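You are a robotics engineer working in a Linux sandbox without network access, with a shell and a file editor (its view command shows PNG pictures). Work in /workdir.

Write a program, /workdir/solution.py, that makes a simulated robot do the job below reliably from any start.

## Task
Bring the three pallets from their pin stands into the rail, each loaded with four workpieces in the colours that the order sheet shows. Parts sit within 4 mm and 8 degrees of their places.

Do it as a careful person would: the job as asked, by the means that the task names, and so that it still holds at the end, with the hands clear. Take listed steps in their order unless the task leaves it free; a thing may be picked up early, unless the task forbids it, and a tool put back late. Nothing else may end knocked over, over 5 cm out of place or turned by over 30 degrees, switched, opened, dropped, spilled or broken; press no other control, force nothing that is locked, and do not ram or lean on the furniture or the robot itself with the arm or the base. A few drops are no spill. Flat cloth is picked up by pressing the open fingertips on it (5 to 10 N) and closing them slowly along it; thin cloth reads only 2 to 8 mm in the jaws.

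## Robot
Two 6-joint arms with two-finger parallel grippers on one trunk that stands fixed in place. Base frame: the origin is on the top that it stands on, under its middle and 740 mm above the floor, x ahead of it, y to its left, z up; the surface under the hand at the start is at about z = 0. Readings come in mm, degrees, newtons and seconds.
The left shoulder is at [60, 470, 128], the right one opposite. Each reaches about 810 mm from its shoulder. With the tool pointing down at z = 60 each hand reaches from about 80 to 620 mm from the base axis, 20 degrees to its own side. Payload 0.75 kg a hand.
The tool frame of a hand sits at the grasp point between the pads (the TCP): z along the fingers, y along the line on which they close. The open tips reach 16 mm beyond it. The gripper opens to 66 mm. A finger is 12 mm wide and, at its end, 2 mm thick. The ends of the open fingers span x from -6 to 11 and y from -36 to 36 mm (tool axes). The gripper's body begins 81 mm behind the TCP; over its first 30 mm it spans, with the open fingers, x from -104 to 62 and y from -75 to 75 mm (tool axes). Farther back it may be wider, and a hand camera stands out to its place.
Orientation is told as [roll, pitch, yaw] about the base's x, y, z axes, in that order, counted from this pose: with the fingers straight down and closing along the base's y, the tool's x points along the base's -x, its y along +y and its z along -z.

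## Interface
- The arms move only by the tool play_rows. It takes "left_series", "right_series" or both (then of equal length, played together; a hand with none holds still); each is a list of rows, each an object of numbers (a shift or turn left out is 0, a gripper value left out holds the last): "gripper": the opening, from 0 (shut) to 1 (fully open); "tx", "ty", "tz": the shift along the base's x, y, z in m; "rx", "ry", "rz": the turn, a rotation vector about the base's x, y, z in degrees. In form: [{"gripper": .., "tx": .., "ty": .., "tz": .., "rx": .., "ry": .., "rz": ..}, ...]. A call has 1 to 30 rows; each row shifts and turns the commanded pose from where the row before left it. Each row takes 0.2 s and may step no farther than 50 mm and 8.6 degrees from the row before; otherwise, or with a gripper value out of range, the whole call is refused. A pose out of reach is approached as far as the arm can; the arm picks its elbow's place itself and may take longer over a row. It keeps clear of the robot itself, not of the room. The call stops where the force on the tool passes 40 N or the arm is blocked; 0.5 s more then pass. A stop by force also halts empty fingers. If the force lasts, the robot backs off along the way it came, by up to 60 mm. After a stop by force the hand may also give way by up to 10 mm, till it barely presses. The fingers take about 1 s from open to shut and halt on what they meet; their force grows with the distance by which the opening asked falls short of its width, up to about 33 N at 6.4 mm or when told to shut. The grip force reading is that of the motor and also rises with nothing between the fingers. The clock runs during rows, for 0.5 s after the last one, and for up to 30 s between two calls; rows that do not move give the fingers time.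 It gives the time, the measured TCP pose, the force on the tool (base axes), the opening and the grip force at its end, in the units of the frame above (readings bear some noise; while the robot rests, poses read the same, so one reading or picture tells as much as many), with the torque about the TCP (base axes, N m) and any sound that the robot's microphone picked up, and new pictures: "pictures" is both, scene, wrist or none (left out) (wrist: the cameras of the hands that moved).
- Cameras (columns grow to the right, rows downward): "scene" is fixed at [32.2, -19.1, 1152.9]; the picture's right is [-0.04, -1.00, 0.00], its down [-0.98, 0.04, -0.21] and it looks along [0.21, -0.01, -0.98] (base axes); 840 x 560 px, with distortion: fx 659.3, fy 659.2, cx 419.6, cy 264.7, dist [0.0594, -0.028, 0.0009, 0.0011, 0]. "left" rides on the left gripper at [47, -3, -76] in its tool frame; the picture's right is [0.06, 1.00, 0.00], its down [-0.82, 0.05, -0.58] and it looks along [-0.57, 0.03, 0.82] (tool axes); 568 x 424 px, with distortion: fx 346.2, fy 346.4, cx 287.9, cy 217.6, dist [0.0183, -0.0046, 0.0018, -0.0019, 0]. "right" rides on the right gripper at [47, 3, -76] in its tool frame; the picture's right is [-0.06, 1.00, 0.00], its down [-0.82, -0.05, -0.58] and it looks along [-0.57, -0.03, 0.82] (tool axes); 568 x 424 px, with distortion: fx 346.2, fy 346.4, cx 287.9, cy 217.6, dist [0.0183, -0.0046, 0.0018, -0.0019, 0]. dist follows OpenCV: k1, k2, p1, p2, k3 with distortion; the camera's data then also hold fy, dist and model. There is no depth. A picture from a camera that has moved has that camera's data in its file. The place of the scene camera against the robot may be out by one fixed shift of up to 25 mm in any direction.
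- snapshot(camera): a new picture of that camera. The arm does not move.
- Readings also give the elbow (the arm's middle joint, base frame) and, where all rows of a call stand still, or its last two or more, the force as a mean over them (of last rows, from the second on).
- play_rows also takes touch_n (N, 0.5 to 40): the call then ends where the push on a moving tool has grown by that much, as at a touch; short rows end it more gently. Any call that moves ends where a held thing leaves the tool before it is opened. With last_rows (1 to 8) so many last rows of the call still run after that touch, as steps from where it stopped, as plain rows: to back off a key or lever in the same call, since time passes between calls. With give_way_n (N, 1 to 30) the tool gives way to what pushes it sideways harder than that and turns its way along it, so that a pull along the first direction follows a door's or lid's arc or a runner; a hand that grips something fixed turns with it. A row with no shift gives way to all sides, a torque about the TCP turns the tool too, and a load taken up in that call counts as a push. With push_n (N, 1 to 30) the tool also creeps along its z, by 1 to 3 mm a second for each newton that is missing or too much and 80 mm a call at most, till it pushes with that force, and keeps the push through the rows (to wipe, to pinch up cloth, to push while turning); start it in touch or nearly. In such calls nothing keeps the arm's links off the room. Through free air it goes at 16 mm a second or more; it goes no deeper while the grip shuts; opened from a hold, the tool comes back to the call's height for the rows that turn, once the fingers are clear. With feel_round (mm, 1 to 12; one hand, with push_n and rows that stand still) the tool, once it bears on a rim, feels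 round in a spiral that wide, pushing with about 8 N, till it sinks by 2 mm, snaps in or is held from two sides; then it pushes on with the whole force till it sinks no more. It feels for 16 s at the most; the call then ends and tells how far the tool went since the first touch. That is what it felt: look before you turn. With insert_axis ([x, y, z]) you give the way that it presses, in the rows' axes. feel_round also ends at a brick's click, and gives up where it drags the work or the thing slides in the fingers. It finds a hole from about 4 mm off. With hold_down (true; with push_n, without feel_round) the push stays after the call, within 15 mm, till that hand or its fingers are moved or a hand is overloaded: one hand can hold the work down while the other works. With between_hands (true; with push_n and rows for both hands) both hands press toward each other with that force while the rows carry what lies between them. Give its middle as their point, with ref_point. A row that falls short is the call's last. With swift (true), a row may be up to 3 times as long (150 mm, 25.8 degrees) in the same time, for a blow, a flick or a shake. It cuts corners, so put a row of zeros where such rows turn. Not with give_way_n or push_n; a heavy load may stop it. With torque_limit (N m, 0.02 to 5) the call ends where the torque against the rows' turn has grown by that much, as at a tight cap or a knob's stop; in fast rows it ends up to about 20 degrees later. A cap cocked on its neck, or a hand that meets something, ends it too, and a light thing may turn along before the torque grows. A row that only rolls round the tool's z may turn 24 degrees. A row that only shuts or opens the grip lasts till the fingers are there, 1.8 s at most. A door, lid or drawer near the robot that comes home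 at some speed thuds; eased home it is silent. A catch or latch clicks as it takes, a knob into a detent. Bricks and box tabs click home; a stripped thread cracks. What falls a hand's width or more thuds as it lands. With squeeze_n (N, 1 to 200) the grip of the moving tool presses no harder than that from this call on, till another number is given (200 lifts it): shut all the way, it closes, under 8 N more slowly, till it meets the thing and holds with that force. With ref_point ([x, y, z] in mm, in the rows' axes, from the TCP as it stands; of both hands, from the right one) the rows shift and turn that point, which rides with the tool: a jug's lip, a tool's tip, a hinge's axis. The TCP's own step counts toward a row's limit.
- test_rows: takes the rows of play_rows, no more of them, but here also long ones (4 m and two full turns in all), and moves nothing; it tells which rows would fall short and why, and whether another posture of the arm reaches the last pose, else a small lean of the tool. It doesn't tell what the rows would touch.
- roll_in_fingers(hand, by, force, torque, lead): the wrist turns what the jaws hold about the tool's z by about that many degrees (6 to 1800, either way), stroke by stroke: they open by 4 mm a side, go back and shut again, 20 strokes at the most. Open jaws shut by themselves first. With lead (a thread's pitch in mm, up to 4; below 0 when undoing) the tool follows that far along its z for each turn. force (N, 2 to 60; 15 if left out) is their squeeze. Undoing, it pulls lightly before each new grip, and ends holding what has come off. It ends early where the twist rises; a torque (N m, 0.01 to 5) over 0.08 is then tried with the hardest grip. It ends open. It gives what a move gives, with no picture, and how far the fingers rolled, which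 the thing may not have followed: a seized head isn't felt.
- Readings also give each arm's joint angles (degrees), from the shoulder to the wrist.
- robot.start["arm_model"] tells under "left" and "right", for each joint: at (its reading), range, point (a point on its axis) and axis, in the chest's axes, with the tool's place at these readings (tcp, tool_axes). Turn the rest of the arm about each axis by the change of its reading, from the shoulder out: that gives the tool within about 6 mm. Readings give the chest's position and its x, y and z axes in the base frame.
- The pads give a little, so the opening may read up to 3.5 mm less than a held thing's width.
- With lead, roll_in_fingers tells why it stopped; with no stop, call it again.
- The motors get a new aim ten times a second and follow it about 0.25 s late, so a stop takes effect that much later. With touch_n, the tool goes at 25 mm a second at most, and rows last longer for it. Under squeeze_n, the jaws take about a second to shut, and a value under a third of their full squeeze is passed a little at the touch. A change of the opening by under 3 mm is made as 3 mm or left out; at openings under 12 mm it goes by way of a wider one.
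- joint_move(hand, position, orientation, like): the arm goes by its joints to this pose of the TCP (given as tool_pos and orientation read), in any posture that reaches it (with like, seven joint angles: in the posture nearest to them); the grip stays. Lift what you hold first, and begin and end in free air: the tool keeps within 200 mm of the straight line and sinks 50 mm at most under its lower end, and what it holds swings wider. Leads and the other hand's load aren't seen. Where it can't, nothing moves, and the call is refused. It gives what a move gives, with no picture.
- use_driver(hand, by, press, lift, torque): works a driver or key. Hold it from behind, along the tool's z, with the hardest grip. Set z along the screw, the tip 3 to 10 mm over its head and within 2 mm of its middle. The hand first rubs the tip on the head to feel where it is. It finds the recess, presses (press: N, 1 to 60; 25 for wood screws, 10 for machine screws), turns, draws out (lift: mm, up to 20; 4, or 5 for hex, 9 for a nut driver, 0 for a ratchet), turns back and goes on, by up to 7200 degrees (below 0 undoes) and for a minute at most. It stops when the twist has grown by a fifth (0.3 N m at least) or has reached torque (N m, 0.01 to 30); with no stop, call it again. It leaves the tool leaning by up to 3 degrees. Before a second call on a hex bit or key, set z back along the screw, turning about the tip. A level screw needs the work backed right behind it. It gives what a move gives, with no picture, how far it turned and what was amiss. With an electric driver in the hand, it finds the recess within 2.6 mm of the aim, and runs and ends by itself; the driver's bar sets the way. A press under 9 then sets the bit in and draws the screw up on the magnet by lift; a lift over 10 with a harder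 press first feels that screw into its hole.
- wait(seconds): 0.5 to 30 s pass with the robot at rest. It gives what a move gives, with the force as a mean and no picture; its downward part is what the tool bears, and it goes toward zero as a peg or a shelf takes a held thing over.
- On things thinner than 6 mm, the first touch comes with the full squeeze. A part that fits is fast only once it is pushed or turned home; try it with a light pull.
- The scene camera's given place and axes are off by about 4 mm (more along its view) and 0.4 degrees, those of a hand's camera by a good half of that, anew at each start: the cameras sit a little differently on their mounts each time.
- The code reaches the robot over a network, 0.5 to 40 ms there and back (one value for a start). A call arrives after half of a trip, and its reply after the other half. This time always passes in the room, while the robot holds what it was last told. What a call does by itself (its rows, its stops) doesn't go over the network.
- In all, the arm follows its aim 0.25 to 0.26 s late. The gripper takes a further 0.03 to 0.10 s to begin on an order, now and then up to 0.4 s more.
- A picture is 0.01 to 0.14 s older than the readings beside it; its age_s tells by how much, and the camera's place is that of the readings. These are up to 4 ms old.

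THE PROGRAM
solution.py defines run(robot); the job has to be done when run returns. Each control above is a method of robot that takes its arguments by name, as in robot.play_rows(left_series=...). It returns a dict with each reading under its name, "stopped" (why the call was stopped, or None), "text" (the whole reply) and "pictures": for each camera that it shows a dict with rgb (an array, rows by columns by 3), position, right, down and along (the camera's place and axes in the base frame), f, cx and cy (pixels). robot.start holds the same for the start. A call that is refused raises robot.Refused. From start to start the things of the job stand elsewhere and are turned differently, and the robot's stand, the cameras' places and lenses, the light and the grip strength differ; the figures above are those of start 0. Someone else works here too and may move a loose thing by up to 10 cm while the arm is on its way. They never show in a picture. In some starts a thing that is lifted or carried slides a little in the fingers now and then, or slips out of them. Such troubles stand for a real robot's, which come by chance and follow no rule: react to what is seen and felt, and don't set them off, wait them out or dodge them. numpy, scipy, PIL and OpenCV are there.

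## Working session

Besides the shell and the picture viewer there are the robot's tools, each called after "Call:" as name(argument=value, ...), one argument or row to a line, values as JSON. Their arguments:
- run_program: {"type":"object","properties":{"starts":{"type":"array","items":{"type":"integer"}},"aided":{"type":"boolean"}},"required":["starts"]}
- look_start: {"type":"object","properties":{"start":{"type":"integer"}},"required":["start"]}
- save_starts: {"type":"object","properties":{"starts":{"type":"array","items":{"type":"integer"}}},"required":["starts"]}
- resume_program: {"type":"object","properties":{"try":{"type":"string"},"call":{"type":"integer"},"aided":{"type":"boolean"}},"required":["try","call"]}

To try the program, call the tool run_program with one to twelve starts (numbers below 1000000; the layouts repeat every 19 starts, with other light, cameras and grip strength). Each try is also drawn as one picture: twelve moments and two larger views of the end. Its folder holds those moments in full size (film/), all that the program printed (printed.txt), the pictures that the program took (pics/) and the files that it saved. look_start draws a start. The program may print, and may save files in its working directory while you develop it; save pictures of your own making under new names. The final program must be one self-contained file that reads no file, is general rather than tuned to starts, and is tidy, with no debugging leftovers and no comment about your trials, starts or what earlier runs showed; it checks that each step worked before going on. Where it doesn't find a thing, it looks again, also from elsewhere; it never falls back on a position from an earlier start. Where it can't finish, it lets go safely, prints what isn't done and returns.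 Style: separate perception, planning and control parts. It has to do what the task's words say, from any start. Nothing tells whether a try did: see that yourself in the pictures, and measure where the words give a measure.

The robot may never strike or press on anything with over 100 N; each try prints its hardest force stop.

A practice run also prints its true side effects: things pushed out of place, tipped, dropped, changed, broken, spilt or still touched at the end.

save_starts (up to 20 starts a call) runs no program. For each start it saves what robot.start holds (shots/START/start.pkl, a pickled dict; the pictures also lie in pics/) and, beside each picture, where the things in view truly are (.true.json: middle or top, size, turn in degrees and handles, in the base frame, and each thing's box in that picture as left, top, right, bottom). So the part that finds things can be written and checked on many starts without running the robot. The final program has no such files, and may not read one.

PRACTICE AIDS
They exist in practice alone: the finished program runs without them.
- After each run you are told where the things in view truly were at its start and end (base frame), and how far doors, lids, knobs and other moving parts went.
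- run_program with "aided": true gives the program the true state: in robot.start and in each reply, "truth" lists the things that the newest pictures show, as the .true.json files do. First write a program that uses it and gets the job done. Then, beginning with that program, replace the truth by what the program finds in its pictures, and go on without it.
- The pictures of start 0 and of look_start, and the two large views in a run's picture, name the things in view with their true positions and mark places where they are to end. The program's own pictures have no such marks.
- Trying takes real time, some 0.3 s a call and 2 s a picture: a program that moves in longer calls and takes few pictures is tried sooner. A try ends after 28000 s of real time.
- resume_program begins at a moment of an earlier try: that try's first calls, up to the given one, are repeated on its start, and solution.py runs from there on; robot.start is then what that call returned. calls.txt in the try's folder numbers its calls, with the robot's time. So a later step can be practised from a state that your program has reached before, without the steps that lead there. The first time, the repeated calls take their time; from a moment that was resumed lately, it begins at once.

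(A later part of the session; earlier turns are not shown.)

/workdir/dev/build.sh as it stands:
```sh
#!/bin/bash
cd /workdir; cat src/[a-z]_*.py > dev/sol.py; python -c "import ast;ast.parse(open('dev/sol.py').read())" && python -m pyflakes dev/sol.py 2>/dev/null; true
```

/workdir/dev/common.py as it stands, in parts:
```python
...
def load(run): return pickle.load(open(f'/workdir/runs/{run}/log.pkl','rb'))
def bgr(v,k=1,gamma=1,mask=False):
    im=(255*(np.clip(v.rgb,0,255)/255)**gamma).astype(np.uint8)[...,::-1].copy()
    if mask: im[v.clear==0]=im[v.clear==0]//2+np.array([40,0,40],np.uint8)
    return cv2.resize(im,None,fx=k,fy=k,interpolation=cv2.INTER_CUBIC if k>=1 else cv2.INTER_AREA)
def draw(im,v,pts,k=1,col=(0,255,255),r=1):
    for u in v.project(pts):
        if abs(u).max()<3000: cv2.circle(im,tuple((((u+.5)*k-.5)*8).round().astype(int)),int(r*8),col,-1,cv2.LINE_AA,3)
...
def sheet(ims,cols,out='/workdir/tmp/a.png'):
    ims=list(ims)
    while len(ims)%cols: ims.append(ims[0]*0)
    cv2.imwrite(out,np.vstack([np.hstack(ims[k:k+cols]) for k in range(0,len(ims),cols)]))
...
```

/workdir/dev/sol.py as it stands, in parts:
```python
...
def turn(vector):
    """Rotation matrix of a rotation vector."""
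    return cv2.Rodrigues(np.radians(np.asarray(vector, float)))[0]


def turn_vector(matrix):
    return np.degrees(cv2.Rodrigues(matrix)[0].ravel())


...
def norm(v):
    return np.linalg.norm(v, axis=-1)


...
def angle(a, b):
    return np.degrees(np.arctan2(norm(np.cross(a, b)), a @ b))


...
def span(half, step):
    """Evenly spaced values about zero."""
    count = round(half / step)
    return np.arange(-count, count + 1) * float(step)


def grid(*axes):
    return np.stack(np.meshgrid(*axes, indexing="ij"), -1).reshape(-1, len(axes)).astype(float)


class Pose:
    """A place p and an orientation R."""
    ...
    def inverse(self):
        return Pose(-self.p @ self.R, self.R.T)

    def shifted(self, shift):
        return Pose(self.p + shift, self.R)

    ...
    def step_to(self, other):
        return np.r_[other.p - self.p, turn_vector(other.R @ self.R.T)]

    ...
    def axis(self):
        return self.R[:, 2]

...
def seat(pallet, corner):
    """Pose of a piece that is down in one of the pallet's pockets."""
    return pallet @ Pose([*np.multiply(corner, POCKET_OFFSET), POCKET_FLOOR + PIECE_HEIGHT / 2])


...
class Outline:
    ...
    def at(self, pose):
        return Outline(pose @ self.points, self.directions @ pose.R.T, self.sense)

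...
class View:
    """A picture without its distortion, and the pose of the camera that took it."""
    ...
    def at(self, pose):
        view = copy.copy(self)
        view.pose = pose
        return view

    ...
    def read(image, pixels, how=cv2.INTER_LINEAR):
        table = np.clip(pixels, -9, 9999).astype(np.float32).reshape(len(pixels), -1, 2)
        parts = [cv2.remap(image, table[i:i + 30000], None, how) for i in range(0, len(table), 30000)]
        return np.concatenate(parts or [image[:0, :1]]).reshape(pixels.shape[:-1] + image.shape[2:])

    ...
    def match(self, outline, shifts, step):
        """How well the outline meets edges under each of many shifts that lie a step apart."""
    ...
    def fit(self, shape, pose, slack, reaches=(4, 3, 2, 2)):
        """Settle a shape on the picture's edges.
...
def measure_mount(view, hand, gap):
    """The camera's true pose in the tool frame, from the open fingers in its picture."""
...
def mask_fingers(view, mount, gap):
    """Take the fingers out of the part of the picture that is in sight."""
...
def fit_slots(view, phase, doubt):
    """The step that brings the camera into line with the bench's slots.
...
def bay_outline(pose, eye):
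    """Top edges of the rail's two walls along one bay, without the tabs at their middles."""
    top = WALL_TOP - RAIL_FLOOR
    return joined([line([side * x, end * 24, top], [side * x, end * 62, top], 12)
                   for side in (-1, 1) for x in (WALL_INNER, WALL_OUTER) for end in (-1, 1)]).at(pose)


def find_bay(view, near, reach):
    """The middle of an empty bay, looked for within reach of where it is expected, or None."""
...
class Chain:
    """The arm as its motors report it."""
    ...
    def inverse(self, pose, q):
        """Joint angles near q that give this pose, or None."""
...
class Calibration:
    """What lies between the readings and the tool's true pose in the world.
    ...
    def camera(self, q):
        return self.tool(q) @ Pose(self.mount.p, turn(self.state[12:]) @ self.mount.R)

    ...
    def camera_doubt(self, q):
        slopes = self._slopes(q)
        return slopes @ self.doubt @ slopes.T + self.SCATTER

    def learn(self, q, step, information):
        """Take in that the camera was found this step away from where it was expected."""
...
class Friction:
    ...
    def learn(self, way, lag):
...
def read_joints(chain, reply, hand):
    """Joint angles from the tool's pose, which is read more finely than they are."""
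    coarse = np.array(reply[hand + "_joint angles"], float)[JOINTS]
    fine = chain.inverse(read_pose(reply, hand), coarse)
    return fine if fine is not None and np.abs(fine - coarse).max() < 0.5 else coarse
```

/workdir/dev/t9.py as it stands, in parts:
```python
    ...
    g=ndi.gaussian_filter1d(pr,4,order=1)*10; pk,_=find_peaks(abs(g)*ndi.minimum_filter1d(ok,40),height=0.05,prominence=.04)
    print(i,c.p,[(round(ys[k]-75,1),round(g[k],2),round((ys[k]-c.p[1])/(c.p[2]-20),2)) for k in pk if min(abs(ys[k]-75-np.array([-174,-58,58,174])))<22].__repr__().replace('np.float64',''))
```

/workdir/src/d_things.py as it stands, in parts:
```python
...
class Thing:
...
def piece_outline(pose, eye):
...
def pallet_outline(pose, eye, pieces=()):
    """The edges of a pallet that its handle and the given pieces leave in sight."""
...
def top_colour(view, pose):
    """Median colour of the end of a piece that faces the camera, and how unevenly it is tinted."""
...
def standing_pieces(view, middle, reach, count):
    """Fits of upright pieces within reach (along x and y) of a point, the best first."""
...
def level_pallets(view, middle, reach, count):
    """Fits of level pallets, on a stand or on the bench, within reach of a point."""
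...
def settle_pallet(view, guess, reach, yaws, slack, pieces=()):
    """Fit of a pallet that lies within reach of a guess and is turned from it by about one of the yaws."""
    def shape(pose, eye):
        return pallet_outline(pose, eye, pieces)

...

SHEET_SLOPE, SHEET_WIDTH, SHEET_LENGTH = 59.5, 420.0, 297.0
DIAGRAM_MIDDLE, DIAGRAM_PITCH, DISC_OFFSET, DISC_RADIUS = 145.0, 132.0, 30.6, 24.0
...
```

```bash
cd /workdir; python - <<'E'
p='src/d_things.py'; s=open(p).read()
s=s.replace('''SHEET_SLOPE, SHEET_WIDTH''','''def held_thing(view, shape, expected):
    """Fit of what the fingers hold, all in the tool frame; it may have slid or swung about the pads."""
    shifts = grid(span(12, 1), [0], 5 + span(12, 1))
    tries = []
    for swing in span(40, 4):
        pose = Pose([0, 0, 0], turn(Y * swing)) @ expected
        outline = shape(pose, view.pose.p)
        scores = view.match(outline[outline.sense == 0][::3], shifts, 0.7) - 0.004 * norm(shifts) - 0.002 * abs(swing)
        tries.append((scores.max(), pose.shifted(shifts[scores.argmax()])))
    starts = [expected] + [pose for _, pose in sorted(tries, key=lambda one: -one[0])[:4]]
    fits = [view.fit(shape, start, [3, 1, 3, 1, 3, 3], (5, 3, 2, 1.5, 1.5)) for start in starts]
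    return max(fits, key=lambda fit: fit.support - 0.004 * angle(fit.pose.axis, expected.axis))


SHEET_SLOPE, SHEET_WIDTH''',1)
open(p,'w').write(s)
E
dev/build.sh; cd dev; cat > t27.py <<'E'
from common import *
V=pickle.load(open('../tmp/views4.pkl','rb')); ims=[]
seqs=[((315,353),(1,1),197,(119,123,126,129,136,139,143)),((246,366),(1,-1),197,(147,151,154,157,164,167,171)),((342,490),(-1,-1),197,(175,179,182,185,192,195,199)),((329,421),(-1,1),197,(203,207,210,213,220,223,227)),((364,-207),(1,1),-49,(260,264,267,270,277,280,284)),((411,-295),(-1,1),-49,(288,292,295,298,305,308,312))]
for i,c in((92,(410,235)),(115,(261,197)),(233,(410,-85)),(256,(261,-49))):
    t0=time.time(); F=level_pallets(V[i][0],np.array(c),(60,60),2); print(i,[(f.pose.p,turn_vector(f.pose.R),round(f.support,2),round(f.seen,2)) for f in F],time.time()-t0)
seated={197:[],-49:[]}
for w,corner,by,ids in seqs:
    v,tool,gap=V[ids[0]]; t0=time.time(); F=standing_pieces(v,np.array(w),(100,100),12); f=min(F,key=lambda f:norm(f.pose.p[:2]-w))
    print('look',ids[0],f.pose.p-[*w,19],'%.2f'%f.support,top_colour(v,f.pose)[0],[round(g.support,2) for g in F],'%.1fs'%(time.time()-t0))
    exp=V[ids[1]][1].inverse()@f.pose; exp.p[1]=0; print('   expected',exp.p,exp.axis)
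    for i in ids[1:6]:
        v,tool,gap=V[i]; t0=time.time(); h=held_thing(v.at(tool.inverse()@v.pose),piece_outline,exp); W=tool@h.pose
        s='   %d held %s axis %s foot %s sup %.2f %s'%(i,h.pose.p,np.degrees(h.pose.axis[:2]),h.pose@[0,0,-15],h.support,top_colour(v,W)[0].round())
        if i!=ids[1]:
            f2=settle_pallet(v,Pose([261,by,3]),5,(-4,0,4),[3,3,1,.3,.3,3],[W]+seated[by])
            s+=' | pal %s yaw %.1f sup %.2f seen %.2f pocket %s foot-pocket %s'%(f2.pose.p,f2.pose.yaw,f2.support,f2.seen,seat(f2.pose,corner).p,W@[0,0,-15]-seat(f2.pose,corner).p)
            if i==ids[2]:
                im=bgr(v,1.5,.8,True)[:420,130:730].copy(); draw(im,v.at(v.pose),np.zeros((0,3)))
                im=bgr(v,1.5,.8,True); draw(im,v,piece_outline(W,v.pose.p).points,1.5); draw(im,v,pallet_outline(f2.pose,v.pose.p,[W]+seated[by]).points,1.5,(0,255,0)); ims.append(im[:480,130:730])
        print(s,'%.1fs'%(time.time()-t0))
    v=V[ids[6]][0]; seated[by].append(seat(Pose([261,by,3]),corner)); f2=settle_pallet(v,Pose([261,by,3]),5,(-4,0,4),[3,3,1,.3,.3,3],seated[by])
    F=standing_pieces(v,seat(f2.pose,corner).p,(10,10),3)
    print('   after pal',f2.pose.p,'%.1f %.2f %.2f'%(f2.pose.yaw,f2.support,f2.seen),seat(f2.pose,corner).p,[(g.pose.p,round(g.support,2)) for g in F])
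sheet(ims,3)
E
python t27.py | sed 's/array//g; s/np.float64//g'
```

```text
92 [(([ 409.96,  234.30,   54.48]), ([-0.12,  0.12, -0.08]), (0.79), 0.8)] 0.7602102756500244
115 [(([ 263.09,  196.79,    2.91]), ([-0.08,  0.18, -0.00]), (0.76), 1.0)] 0.6760921478271484
233 [(([410.26, -87.71,  53.79]), ([-0.04, -0.02,  0.07]), (0.83), 0.84)] 0.7085361480712891
256 [(([262.55, -48.85,   3.13]), ([-0.12,  0.02,  0.17]), (0.73), 0.98)] 0.5745017528533936
look 119 [-0.34 -1.27  1.52] 0.75 [ 244.97   61.09   45.23] [(0.82), (0.75), (0.22), (0.16), (0.15)] 0.1s
   expected [  6.55   0.00  16.00] [-0.01 -0.01 -1.00]
   123 held [  6.68   0.35  16.32] axis [-0.75 -0.82] foot [  6.87   0.56  31.32] sup 0.94 [ 212.00   54.00   40.00] 0.2s
   126 held [  6.67   0.33  16.24] axis [-0.66 -0.70] foot [  6.84   0.51  31.24] sup 0.92 [ 179.00   43.00   32.00] | pal [ 262.91  196.07    2.91] yaw -0.1 sup 0.86 seen 0.35 pocket [ 289.98  223.10   20.76] foot-pocket [-4.87 -0.37 56.27] 0.2s
   129 held [  6.64   0.35  16.61] axis [-0.83 -0.70] foot [  6.86   0.53  31.61] sup 0.89 [ 173.00   41.00   31.00] | pal [ 262.97  196.50    2.94] yaw -0.0 sup 0.77 seen 0.39 pocket [ 289.98  223.56   20.84] foot-pocket [-7.36 -2.89  9.48] 0.2s
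   136 held [  6.66   0.35  16.41] axis [-0.78 -0.74] foot [  6.87   0.54  31.41] sup 0.87 [ 170.00   40.00   29.00] | pal [ 263.02  196.45    2.94] yaw -0.0 sup 0.74 seen 0.41 pocket [ 290.01  223.49   20.89] foot-pocket [-6.44 -5.03 -1.17] 0.2s
   139 held [  8.21   0.27  13.55] axis [-26.61   0.18] foot [ 15.18   0.22  26.84] sup 1.00 [ 186.00   50.00   41.00] | pal [ 262.89  196.89    2.88] yaw 0.1 sup 0.76 seen 0.31 pocket [ 289.87  223.95   20.83] foot-pocket [-4.71 -5.81 -5.58] 0.2s
   after pal [ 259.63  198.59    2.86] 3.3 0.77 0.37 [ 285.02  227.17   20.78] [(([ 285.66,  228.04,   26.28]), (0.25))]
look 147 [ 0.45  0.43  0.62] 0.64 [ 24.01  25.76  25.94] [(0.64), (0.29), (0.25), (0.25), (0.24), (0.22)] 0.1s
   expected [-0.07  0.00 14.27] [ 0.02  0.00 -1.00]
   151 held [-0.05  0.23 14.45] axis [ 0.97  0.17] foot [-0.30  0.19 29.45] sup 0.92 [ 30.00  32.00  32.00] 0.2s
   154 held [-0.04  0.25 14.64] axis [ 0.82  0.03] foot [-0.26  0.24 29.64] sup 0.93 [ 19.00  20.00  19.00] | pal [ 260.15  199.31    3.17] yaw 3.2 sup 0.88 seen 0.36 pocket [ 288.66  173.92   21.18] foot-pocket [ 3.53 -2.54 53.17] 0.2s
   157 held [  0.05   0.27  14.31] axis [ 0.85  0.00] foot [-0.17  0.27 29.31] sup 0.95 [ 26.00  27.00  27.00] | pal [ 260.07  199.57    3.25] yaw 3.3 sup 0.73 seen 0.36 pocket [ 288.57  174.16   21.25] foot-pocket [-2.25 -1.35  9.95] 0.2s
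   164 held [  0.07   0.28  14.27] axis [ 0.84 -0.04] foot [-0.15  0.29 29.27] sup 0.93 [ 25.00  27.00  26.00] | pal [ 260.11  199.54    3.48] yaw 3.3 sup 0.81 seen 0.33 pocket [ 288.70  174.12   21.31] foot-pocket [ 0.45 -7.42  0.64] 0.2s
   167 held [  0.29   0.26  13.76] axis [-0.27  0.29] foot [  0.36   0.19  28.76] sup 0.94 [ 27.00  28.00  28.00] | pal [ 260.24  199.67    3.43] yaw 3.2 sup 0.73 seen 0.32 pocket [ 288.77  174.18   21.26] foot-pocket [ 1.62 -6.58 -4.02] 0.3s
   after pal [ 260.18  199.20    3.23] 3.1 0.85 0.32 [ 288.65  173.75   21.23] [(([ 287.91,  173.22,   22.73]), (0.52))]
look 175 [ 0.53 -2.03  0.71] 0.76 [ 124.67  131.87  131.81] [(0.76), (0.25), (0.22), (0.18), (0.18), (0.18), (0.15)] 0.1s
   expected [  3.99   0.00  13.35] [-0.00 -0.01 -1.00]
   179 held [  4.03   0.33  13.18] axis [-0.20 -0.39] foot [  4.09   0.43  28.18] sup 0.92 [ 120.00  125.00  126.00] 0.1s
   182 held [  4.05   0.30  13.12] axis [-0.27 -0.38] foot [  4.12   0.40  28.12] sup 0.98 [ 118.00  122.00  119.00] | pal [ 259.90  198.75    3.34] yaw 3.4 sup 0.71 seen 0.84 pocket [ 234.55  170.21   21.35] foot-pocket [ 0.87 -2.50 58.68] 0.2s
   185 held [  4.04   0.30  13.23] axis [-0.32 -0.42] foot [  4.12   0.41  28.22] sup 0.92 [ 132.00  136.00  133.00] | pal [ 259.73  199.08    3.36] yaw 3.6 sup 0.69 seen 0.65 pocket [ 234.53  170.46   21.46] foot-pocket [-5.97  0.15 10.90] 0.2s
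   192 held [  4.04   0.29  13.26] axis [-0.30 -0.36] foot [  4.12   0.39  28.26] sup 0.91 [ 122.00  126.00  124.00] | pal [ 259.33  198.99    3.50] yaw 4.0 sup 0.59 seen 0.58 pocket [ 234.32  170.18   21.57] foot-pocket [-3.86 -2.24  2.35] 0.1s
   195 held [  4.21   0.30  12.52] axis [-6.38  0.14] foot [  5.88   0.27  27.43] sup 0.80 [ 132.00  137.00  136.00] | pal [ 259.97  199.24    3.43] yaw 3.6 sup 0.64 seen 0.51 pocket [ 234.70  170.65   21.48] foot-pocket [-2.67 -5.20 -5.24] 0.1s
   after pal [ 259.71  198.75    3.34] 3.5 0.76 0.97 [ 234.41  170.19   21.42] [(([ 233.69,  171.79,   20.42]), (0.6))]
look 203 [-0.13 -0.56  1.46] 0.72 [ 247.50   55.45   33.39] [(0.72), (0.21), (0.16), (0.14), (0.11)] 0.1s
   expected [  2.73   0.00  18.47] [-0.01  0.01 -1.00]
   207 held [  2.09   0.20  18.57] axis [-0.26  0.47] foot [  2.16   0.07  33.57] sup 0.90 [ 225.00   49.00   29.00] 0.1s
   210 held [  2.10   0.20  18.58] axis [-0.26  0.53] foot [  2.17   0.06  33.58] sup 0.92 [ 166.00   34.00   19.00] | pal [ 259.95  199.64    3.16] yaw 3.3 sup 0.82 seen 0.95 pocket [ 231.44  225.03   21.18] foot-pocket [ 2.70 -1.09 53.70] 0.2s
   213 held [  2.03   0.20  18.87] axis [-0.33  0.54] foot [  2.12   0.05  33.87] sup 0.96 [ 187.00   39.00   22.00] | pal [ 260.07  199.72    3.35] yaw 3.3 sup 0.74 seen 0.68 pocket [ 231.61  225.11   21.45] foot-pocket [ 0.53 -0.70  7.05] 0.2s
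   220 held [  2.01   0.22  18.91] axis [-0.28  0.50] foot [  2.08   0.09  33.91] sup 0.95 [ 176.00   36.00   20.00] | pal [ 261.69  197.97    3.33] yaw 2.3 sup 0.74 seen 0.59 pocket [ 233.67  223.87   21.41] foot-pocket [-1.47  0.20 -2.37] 0.2s
   223 held [  2.14   0.23  18.67] axis [-0.39  0.20] foot [  2.24   0.18  33.67] sup 0.82 [ 183.00   37.00   21.00] | pal [ 261.85  198.07    3.06] yaw 2.4 sup 0.66 seen 0.59 pocket [ 233.80  223.90   21.17] foot-pocket [ -0.23   0.00 -14.15] 0.2s
   after pal [ 261.91  197.61    3.32] 2.3 0.80 0.96 [ 233.89  223.49   21.40] [(([ 233.38,  223.84,   23.15]), (0.52))]
look 260 [ 0.37 -3.14  0.65] 0.74 [ 108.18  111.67  105.72] [(0.74), (0.21), (0.17), (0.17), (0.17), (0.16), (0.13)] 0.1s
   expected [  2.18   0.00  20.33] [ 0.00  0.00 -1.00]
   264 held [ 2.40 -0.14 19.93] axis [ 0.04 -0.02] foot [ 2.39 -0.14 34.93] sup 0.90 [ 83.00  85.00  79.00] 0.1s
   267 held [ 2.35 -0.18 19.96] axis [ 0.24  0.15] foot [ 2.29 -0.22 34.96] sup 0.85 [ 86.00  90.00  87.00] | pal [262.90 -48.69   2.67] yaw 0.2 sup 0.81 seen 0.51 pocket [289.82 -21.58  20.61] foot-pocket [-6.63 -2.40 53.83] 0.2s
   270 held [ 2.46 -0.13 19.51] axis [ 0.25 -0.04] foot [ 2.40 -0.12 34.51] sup 0.75 [ 106.00  111.00  106.00] | pal [263.03 -48.76   2.66] yaw 0.2 sup 0.72 seen 0.52 pocket [289.98 -21.66  20.58] foot-pocket [-5.13 -5.63  5.88] 0.2s
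   277 held [ 2.41 -0.19 19.72] axis [ 0.26  0.13] foot [ 2.34 -0.23 34.72] sup 0.74 [ 90.00  95.00  91.00] | pal [262.88 -49.01   2.68] yaw 0.2 sup 0.67 seen 0.49 pocket [289.81 -21.88  20.58] foot-pocket [-2.68 -3.90 -2.90] 0.2s
   280 held [ 4.32 -0.05 19.18] axis [-12.52  -1.07] foot [  7.60   0.23  33.81] sup 0.89 [ 132.00  134.00  125.00] | pal [262.91 -48.60   2.35] yaw 0.4 sup 0.61 seen 0.40 pocket [289.79 -21.45  20.30] foot-pocket [-3.35 -1.55 -5.52] 0.2s
   after pal [262.76 -48.67   2.66] 0.3 0.85 0.43 [289.70 -21.51  20.52] [(([286.55, -23.35,  17.45]), (0.33))]
look 288 [-0.09 -2.90  0.30] 0.70 [ 21.83  22.31  22.00] [(0.7), (0.21), (0.17), (0.15), (0.09)] 0.1s
   expected [-0.62  0.00 18.49] [-0.00  0.00 -1.00]
   292 held [-1.01 -0.25 18.60] axis [-0.26  0.22] foot [-0.94 -0.31 33.60] sup 0.88 [ 15.00  15.00  14.00] 0.1s
   295 held [-0.91 -0.17 18.25] axis [-0.33  0.18] foot [-0.83 -0.22 33.25] sup 0.79 [ 18.00  19.00  18.00] | pal [262.15 -48.64   3.47] yaw 0.3 sup 0.80 seen 0.84 pocket [234.98 -21.79  21.45] foot-pocket [-2.12 -6.18 54.43] 0.2s
   298 held [-0.84 -0.15 18.17] axis [-0.50  0.05] foot [-0.71 -0.16 33.17] sup 0.84 [ 16.00  16.00  16.00] | pal [262.33 -48.60   3.26] yaw 0.2 sup 0.73 seen 0.74 pocket [235.26 -21.71  21.32] foot-pocket [ 0.19 -6.89  7.90] 0.1s
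   305 held [-0.85 -0.19 18.24] axis [-0.50  0.15] foot [-0.72 -0.23 33.24] sup 0.93 [ 19.00  20.00  20.00] | pal [262.41 -48.66   3.35] yaw 0.3 sup 0.73 seen 0.62 pocket [235.32 -21.78  21.40] foot-pocket [ 1.53 -1.63  0.46] 0.1s
   308 held [-0.88 -0.32 17.75] axis [ 0.34  1.03] foot [-0.97 -0.59 32.75] sup 0.90 [ 16.00  17.00  17.00] | pal [262.44 -48.61   2.99] yaw 0.2 sup 0.74 seen 0.59 pocket [235.38 -21.69  21.02] foot-pocket [-1.24 -3.46 -4.21] 0.1s
   after pal [261.14 -50.75   3.48] 2.4 0.72 0.98 [233.00 -24.90  21.41] [(([234.44, -24.54,  21.72]), (0.63))]
```

View /workdir/tmp/a.png

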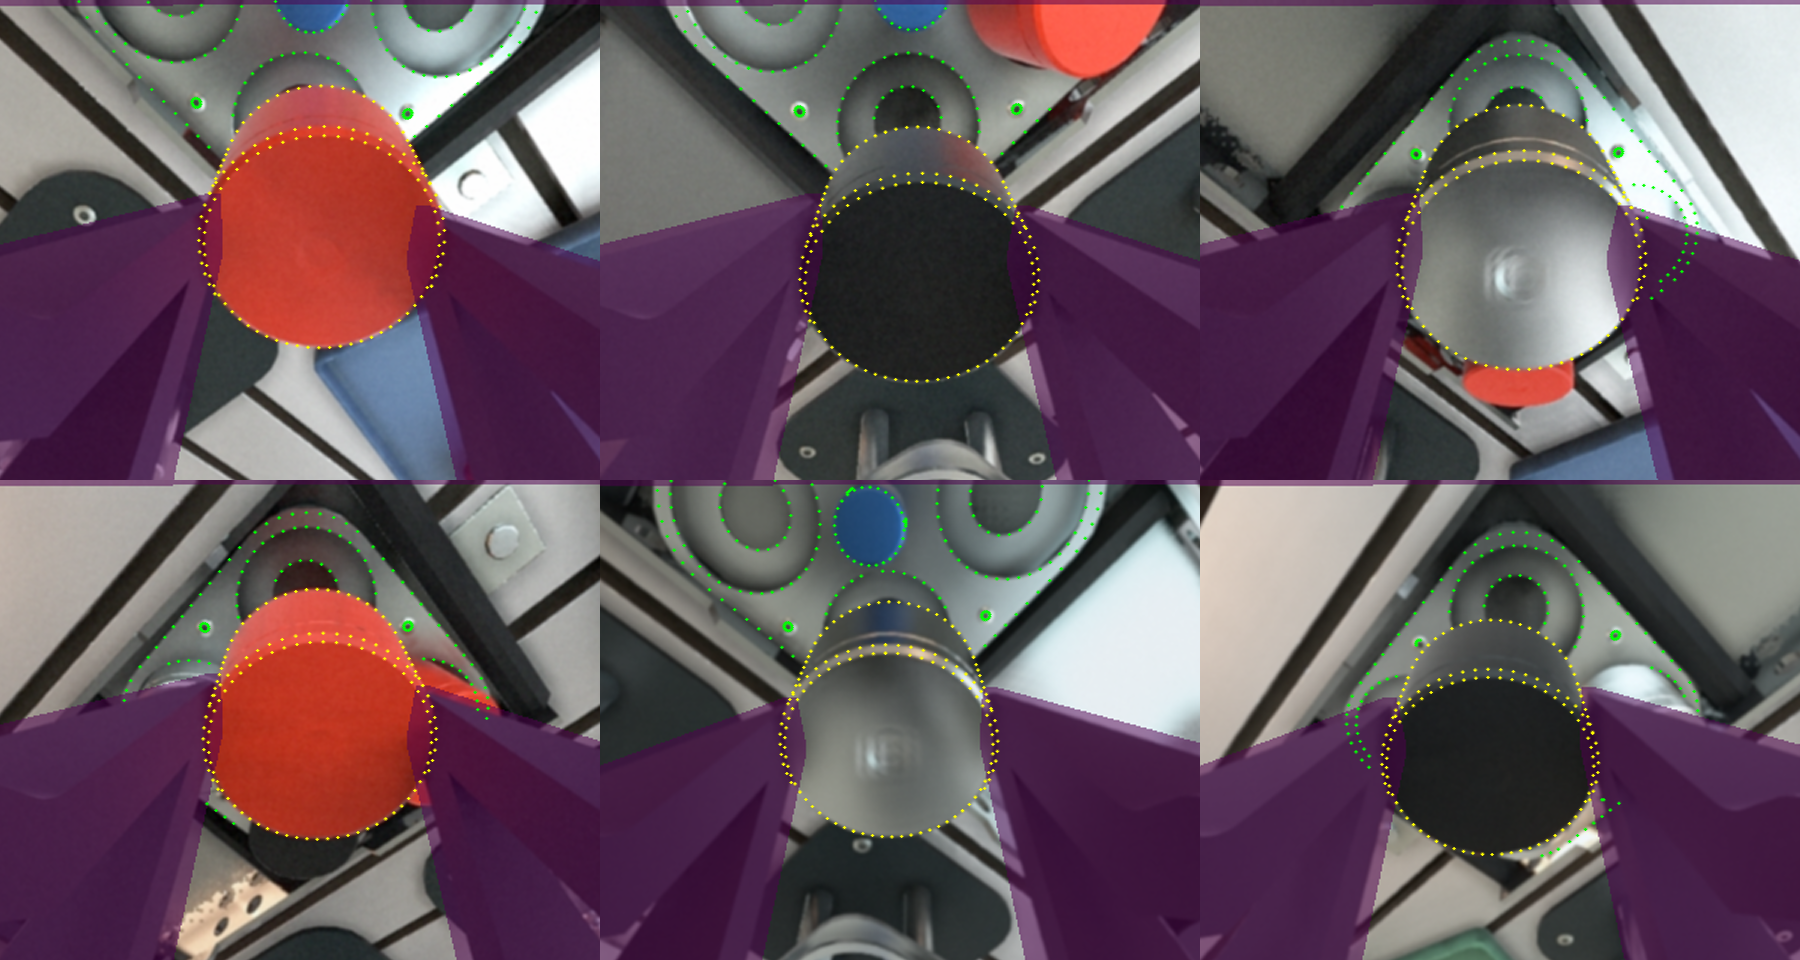

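```bash
cd /workdir/dev; cat > t28.py <<'E'
from common import *
V=pickle.load(open('../tmp/views4.pkl','rb')); ims=[]
for ids,c in(((92,97,99,101,106,109,115),(410,235)),((233,238,240,242,247,250,256),(410,-85))):
    f=level_pallets(V[ids[0]][0],np.array(c),(60,60),2)[0]; exp=V[ids[1]][1].inverse()@f.pose; exp.p[1]=0; print(exp.p,exp.axis)
    for i in ids[1:6]:
        v,tool,gap=V[i]; t0=time.time(); h=held_thing(v.at(tool.inverse()@v.pose),pallet_outline,exp); W=tool@h.pose
        print(i,h.pose.p,exp.step_to(h.pose)[3:],'%.2f %.2f'%(h.support,h.seen),h.spread,W.p,turn_vector(W.R),'%.1f'%(time.time()-t0))
        if i==ids[3]: im=bgr(v,1,.8); draw(im,v,pallet_outline(W,v.pose.p).points); ims.append(im)
log=load('003_start0'); s=log[0][2]
for h in('left','right'):
    ch=Chain(s,h); m=measure_mount(View(s['pictures'][h]),h,s[h+'_finger_gap']); cal=Calibration(ch,m); cal.doubt[9,9]=4; cal.doubt[10,10]=1
    items=[(i,o) for i,(n,k,o) in enumerate(log) if h in (o.get('pictures') or {}) and h+'_tool_pos' in o]
    for i,o in items:
        q=read_joints(ch,o,h); v=View(o['pictures'][h]); mask_fingers(v,m,o[h+'_finger_gap']); r=fit_slots(v.at(cal.camera(q)),40,cal.camera_doubt(q)); r and cal.learn(q,*r)
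    for i,o in items:
        if i not in(34,35,36,37,38,47,48,49): continue
        q=read_joints(ch,o,h); v=View(o['pictures'][h]); mask_fingers(v,m,o[h+'_finger_gap']); v=v.at(cal.camera(q))
        for y in(199,75,-49):
            b=find_bay(v,np.array([275,y+10,3.]),50)
            if b is not None: print(i,h,v.pose.p,y,b)
            if b is not None and y!=75 and i in(34,35,47,38): im=bgr(v,1,.8); draw(im,v,bay_outline(Pose(b),None).points); ims.append(im)
sheet(ims,3)
S=pickle.load(open('../tmp/scenes.pkl','rb'))
for i,(v,rail) in S.items(): print(i,[None if (b:=find_bay(v,rail+[0,k*124,0],15)) is None else (b-rail-[0,k*124,0])[:2] for k in(1,0,-1)])
E
python t28.py | sed 's/array//g; s/np.float64//g'
```

```text
[-1.05  0.00 49.44] [ 0.00  0.00 -1.00]
97 [-0.72  0.03 49.13] [ 0.27 -0.46 -0.06] 0.70 0.46 [ 0.07  0.05  0.13  0.16  0.14  0.10] [ 409.63  235.57   54.78] [-0.40 -0.34 -0.02] 0.3
99 [-1.16 -0.20 49.27] [ 0.62 -0.97 -0.09] 0.74 0.47 [ 0.07  0.05  0.12  0.17  0.15  0.10] [ 412.67  235.87   76.74] [-0.15 -0.54  0.50] 0.3
101 [-1.13 -0.18 49.31] [ 0.54 -0.84 -0.14] 0.71 0.47 [ 0.07  0.05  0.12  0.15  0.15  0.11] [ 265.64  195.39   63.04] [-1.85 -1.32  1.07] 0.3
106 [-1.11 -0.13 49.26] [ 0.51 -0.95 -0.16] 0.76 0.47 [ 0.07  0.05  0.11  0.16  0.14  0.11] [ 264.47  198.66   32.25] [-0.31 -1.31  0.16] 0.3
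109 [-1.10 -0.13 49.30] [ 0.50 -0.96 -0.13] 0.69 0.47 [ 0.07  0.05  0.12  0.16  0.15  0.11] [ 262.97  197.47    7.04] [-0.89 -1.21  0.43] 0.3
[  0.58   0.00  54.92] [ 0.01 -0.00 -1.00]
238 [ 0.19 -0.47 54.40] [ 0.63  0.78  0.01] 0.80 0.51 [ 0.06  0.05  0.13  0.17  0.15  0.09] [410.66 -86.76  54.30] [-0.67  0.76  0.06] 0.3
240 [ 0.17 -0.45 54.34] [ 0.56  0.71 -0.03] 0.79 0.51 [ 0.06  0.05  0.13  0.16  0.15  0.09] [409.77 -86.26  71.03] [-0.91  0.68  0.24] 0.3
242 [ 0.19 -0.45 54.28] [ 0.63  0.71  0.01] 0.82 0.51 [ 0.06  0.05  0.13  0.17  0.14  0.09] [259.35 -48.97  59.54] [-0.67 -0.07  0.34] 0.2
247 [ 0.18 -0.42 54.43] [ 0.50  0.77 -0.04] 0.79 0.51 [ 0.07  0.05  0.13  0.16  0.14  0.09] [262.47 -49.80  29.87] [-0.32  0.16  0.24] 0.2
250 [ 0.21 -0.40 54.27] [ 0.52  0.71 -0.03] 0.79 0.51 [ 0.07  0.05  0.13  0.17  0.14  0.09] [260.78 -52.80   5.60] [-0.81  0.38  0.22] 0.3
34 left [ 148.65  191.02  254.29] 199 [ 260.79  198.52    3.11]
34 left [ 148.65  191.02  254.29] 75 [ 260.66   75.06    3.04]
35 left [ 167.78  186.87  178.44] 199 [ 260.76  198.28    3.39]
35 left [ 167.78  186.87  178.44] 75 [ 260.89   75.43    3.11]
36 left [ 197.62  187.22  138.30] 199 [ 231.86  198.45    3.00]
37 left [ 240.64  272.72  182.11] 199 [ 260.73  199.97    3.56]
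37 left [ 240.64  272.72  182.11] 75 [ 260.70   81.47    3.27]
37 left [ 240.64  272.72  182.11] -49 [260.79 -41.05   3.08]
38 left [ 209.93  141.34  182.37] 199 [ 261.11  199.04    3.00]
38 left [ 209.93  141.34  182.37] 75 [ 260.41   75.55    3.29]
38 left [ 209.93  141.34  182.37] -49 [264.20 -47.05   3.00]
47 right [171.21 -39.39 218.11] 75 [ 260.31   71.99    3.02]
47 right [171.21 -39.39 218.11] -49 [260.40 -51.67   3.15]
48 right [210.71 -78.30 151.67] 75 [ 270.93   73.09    3.00]
48 right [210.71 -78.30 151.67] -49 [261.89 -50.94   3.05]
49 right [ 246.27 -129.94  174.83] -49 [260.60 -47.64   3.55]
0 [([-2.44, -0.81]), ([ 0.25, -0.29]), None]
1 [None, ([-2.15,  0.21]), ([-1.72,  0.49])]
2 [([-2.48, -0.49]), ([-1.86, -0.12]), None]
3 [([-2.43, -0.15]), ([ 0.33,  0.18]), ([ 0.14,  0.44])]
4 [([-1.71, -0.43]), ([-2.13, -0.07]), None]
5 [([ 0.58, -0.40]), None, ([ 0.50,  0.32])]
6 [([-2.69, -0.85]), ([-1.89, -0.43]), None]
7 [([-1.42, -0.36]), None, None]
8 [([-2.30, -0.12]), ([-2.65,  0.32]), ([-2.55,  0.43])]
9 [None, None, None]
10 [None, ([-1.88,  0.30]), ([-1.49,  0.44])]
11 [([ 0.01, -0.14]), ([-0.70,  0.44]), ([-0.09,  0.55])]
12 [([ 0.30, -0.16]), ([-2.28,  0.17]), ([-2.45,  0.73])]
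13 [None, ([ 0.65, -0.20]), None]
14 [([-2.69, -0.07]), None, ([-2.76,  0.57])]
15 [([ 0.27, -0.64]), ([ 0.42, -0.53]), ([-2.87, -0.29])]
16 [None, ([-2.74,  0.09]), ([-1.03,  0.52])]
17 [None, None, None]
18 [([-2.75, -0.09]), ([-2.45,  0.35]), ([-2.45,  0.59])]
```

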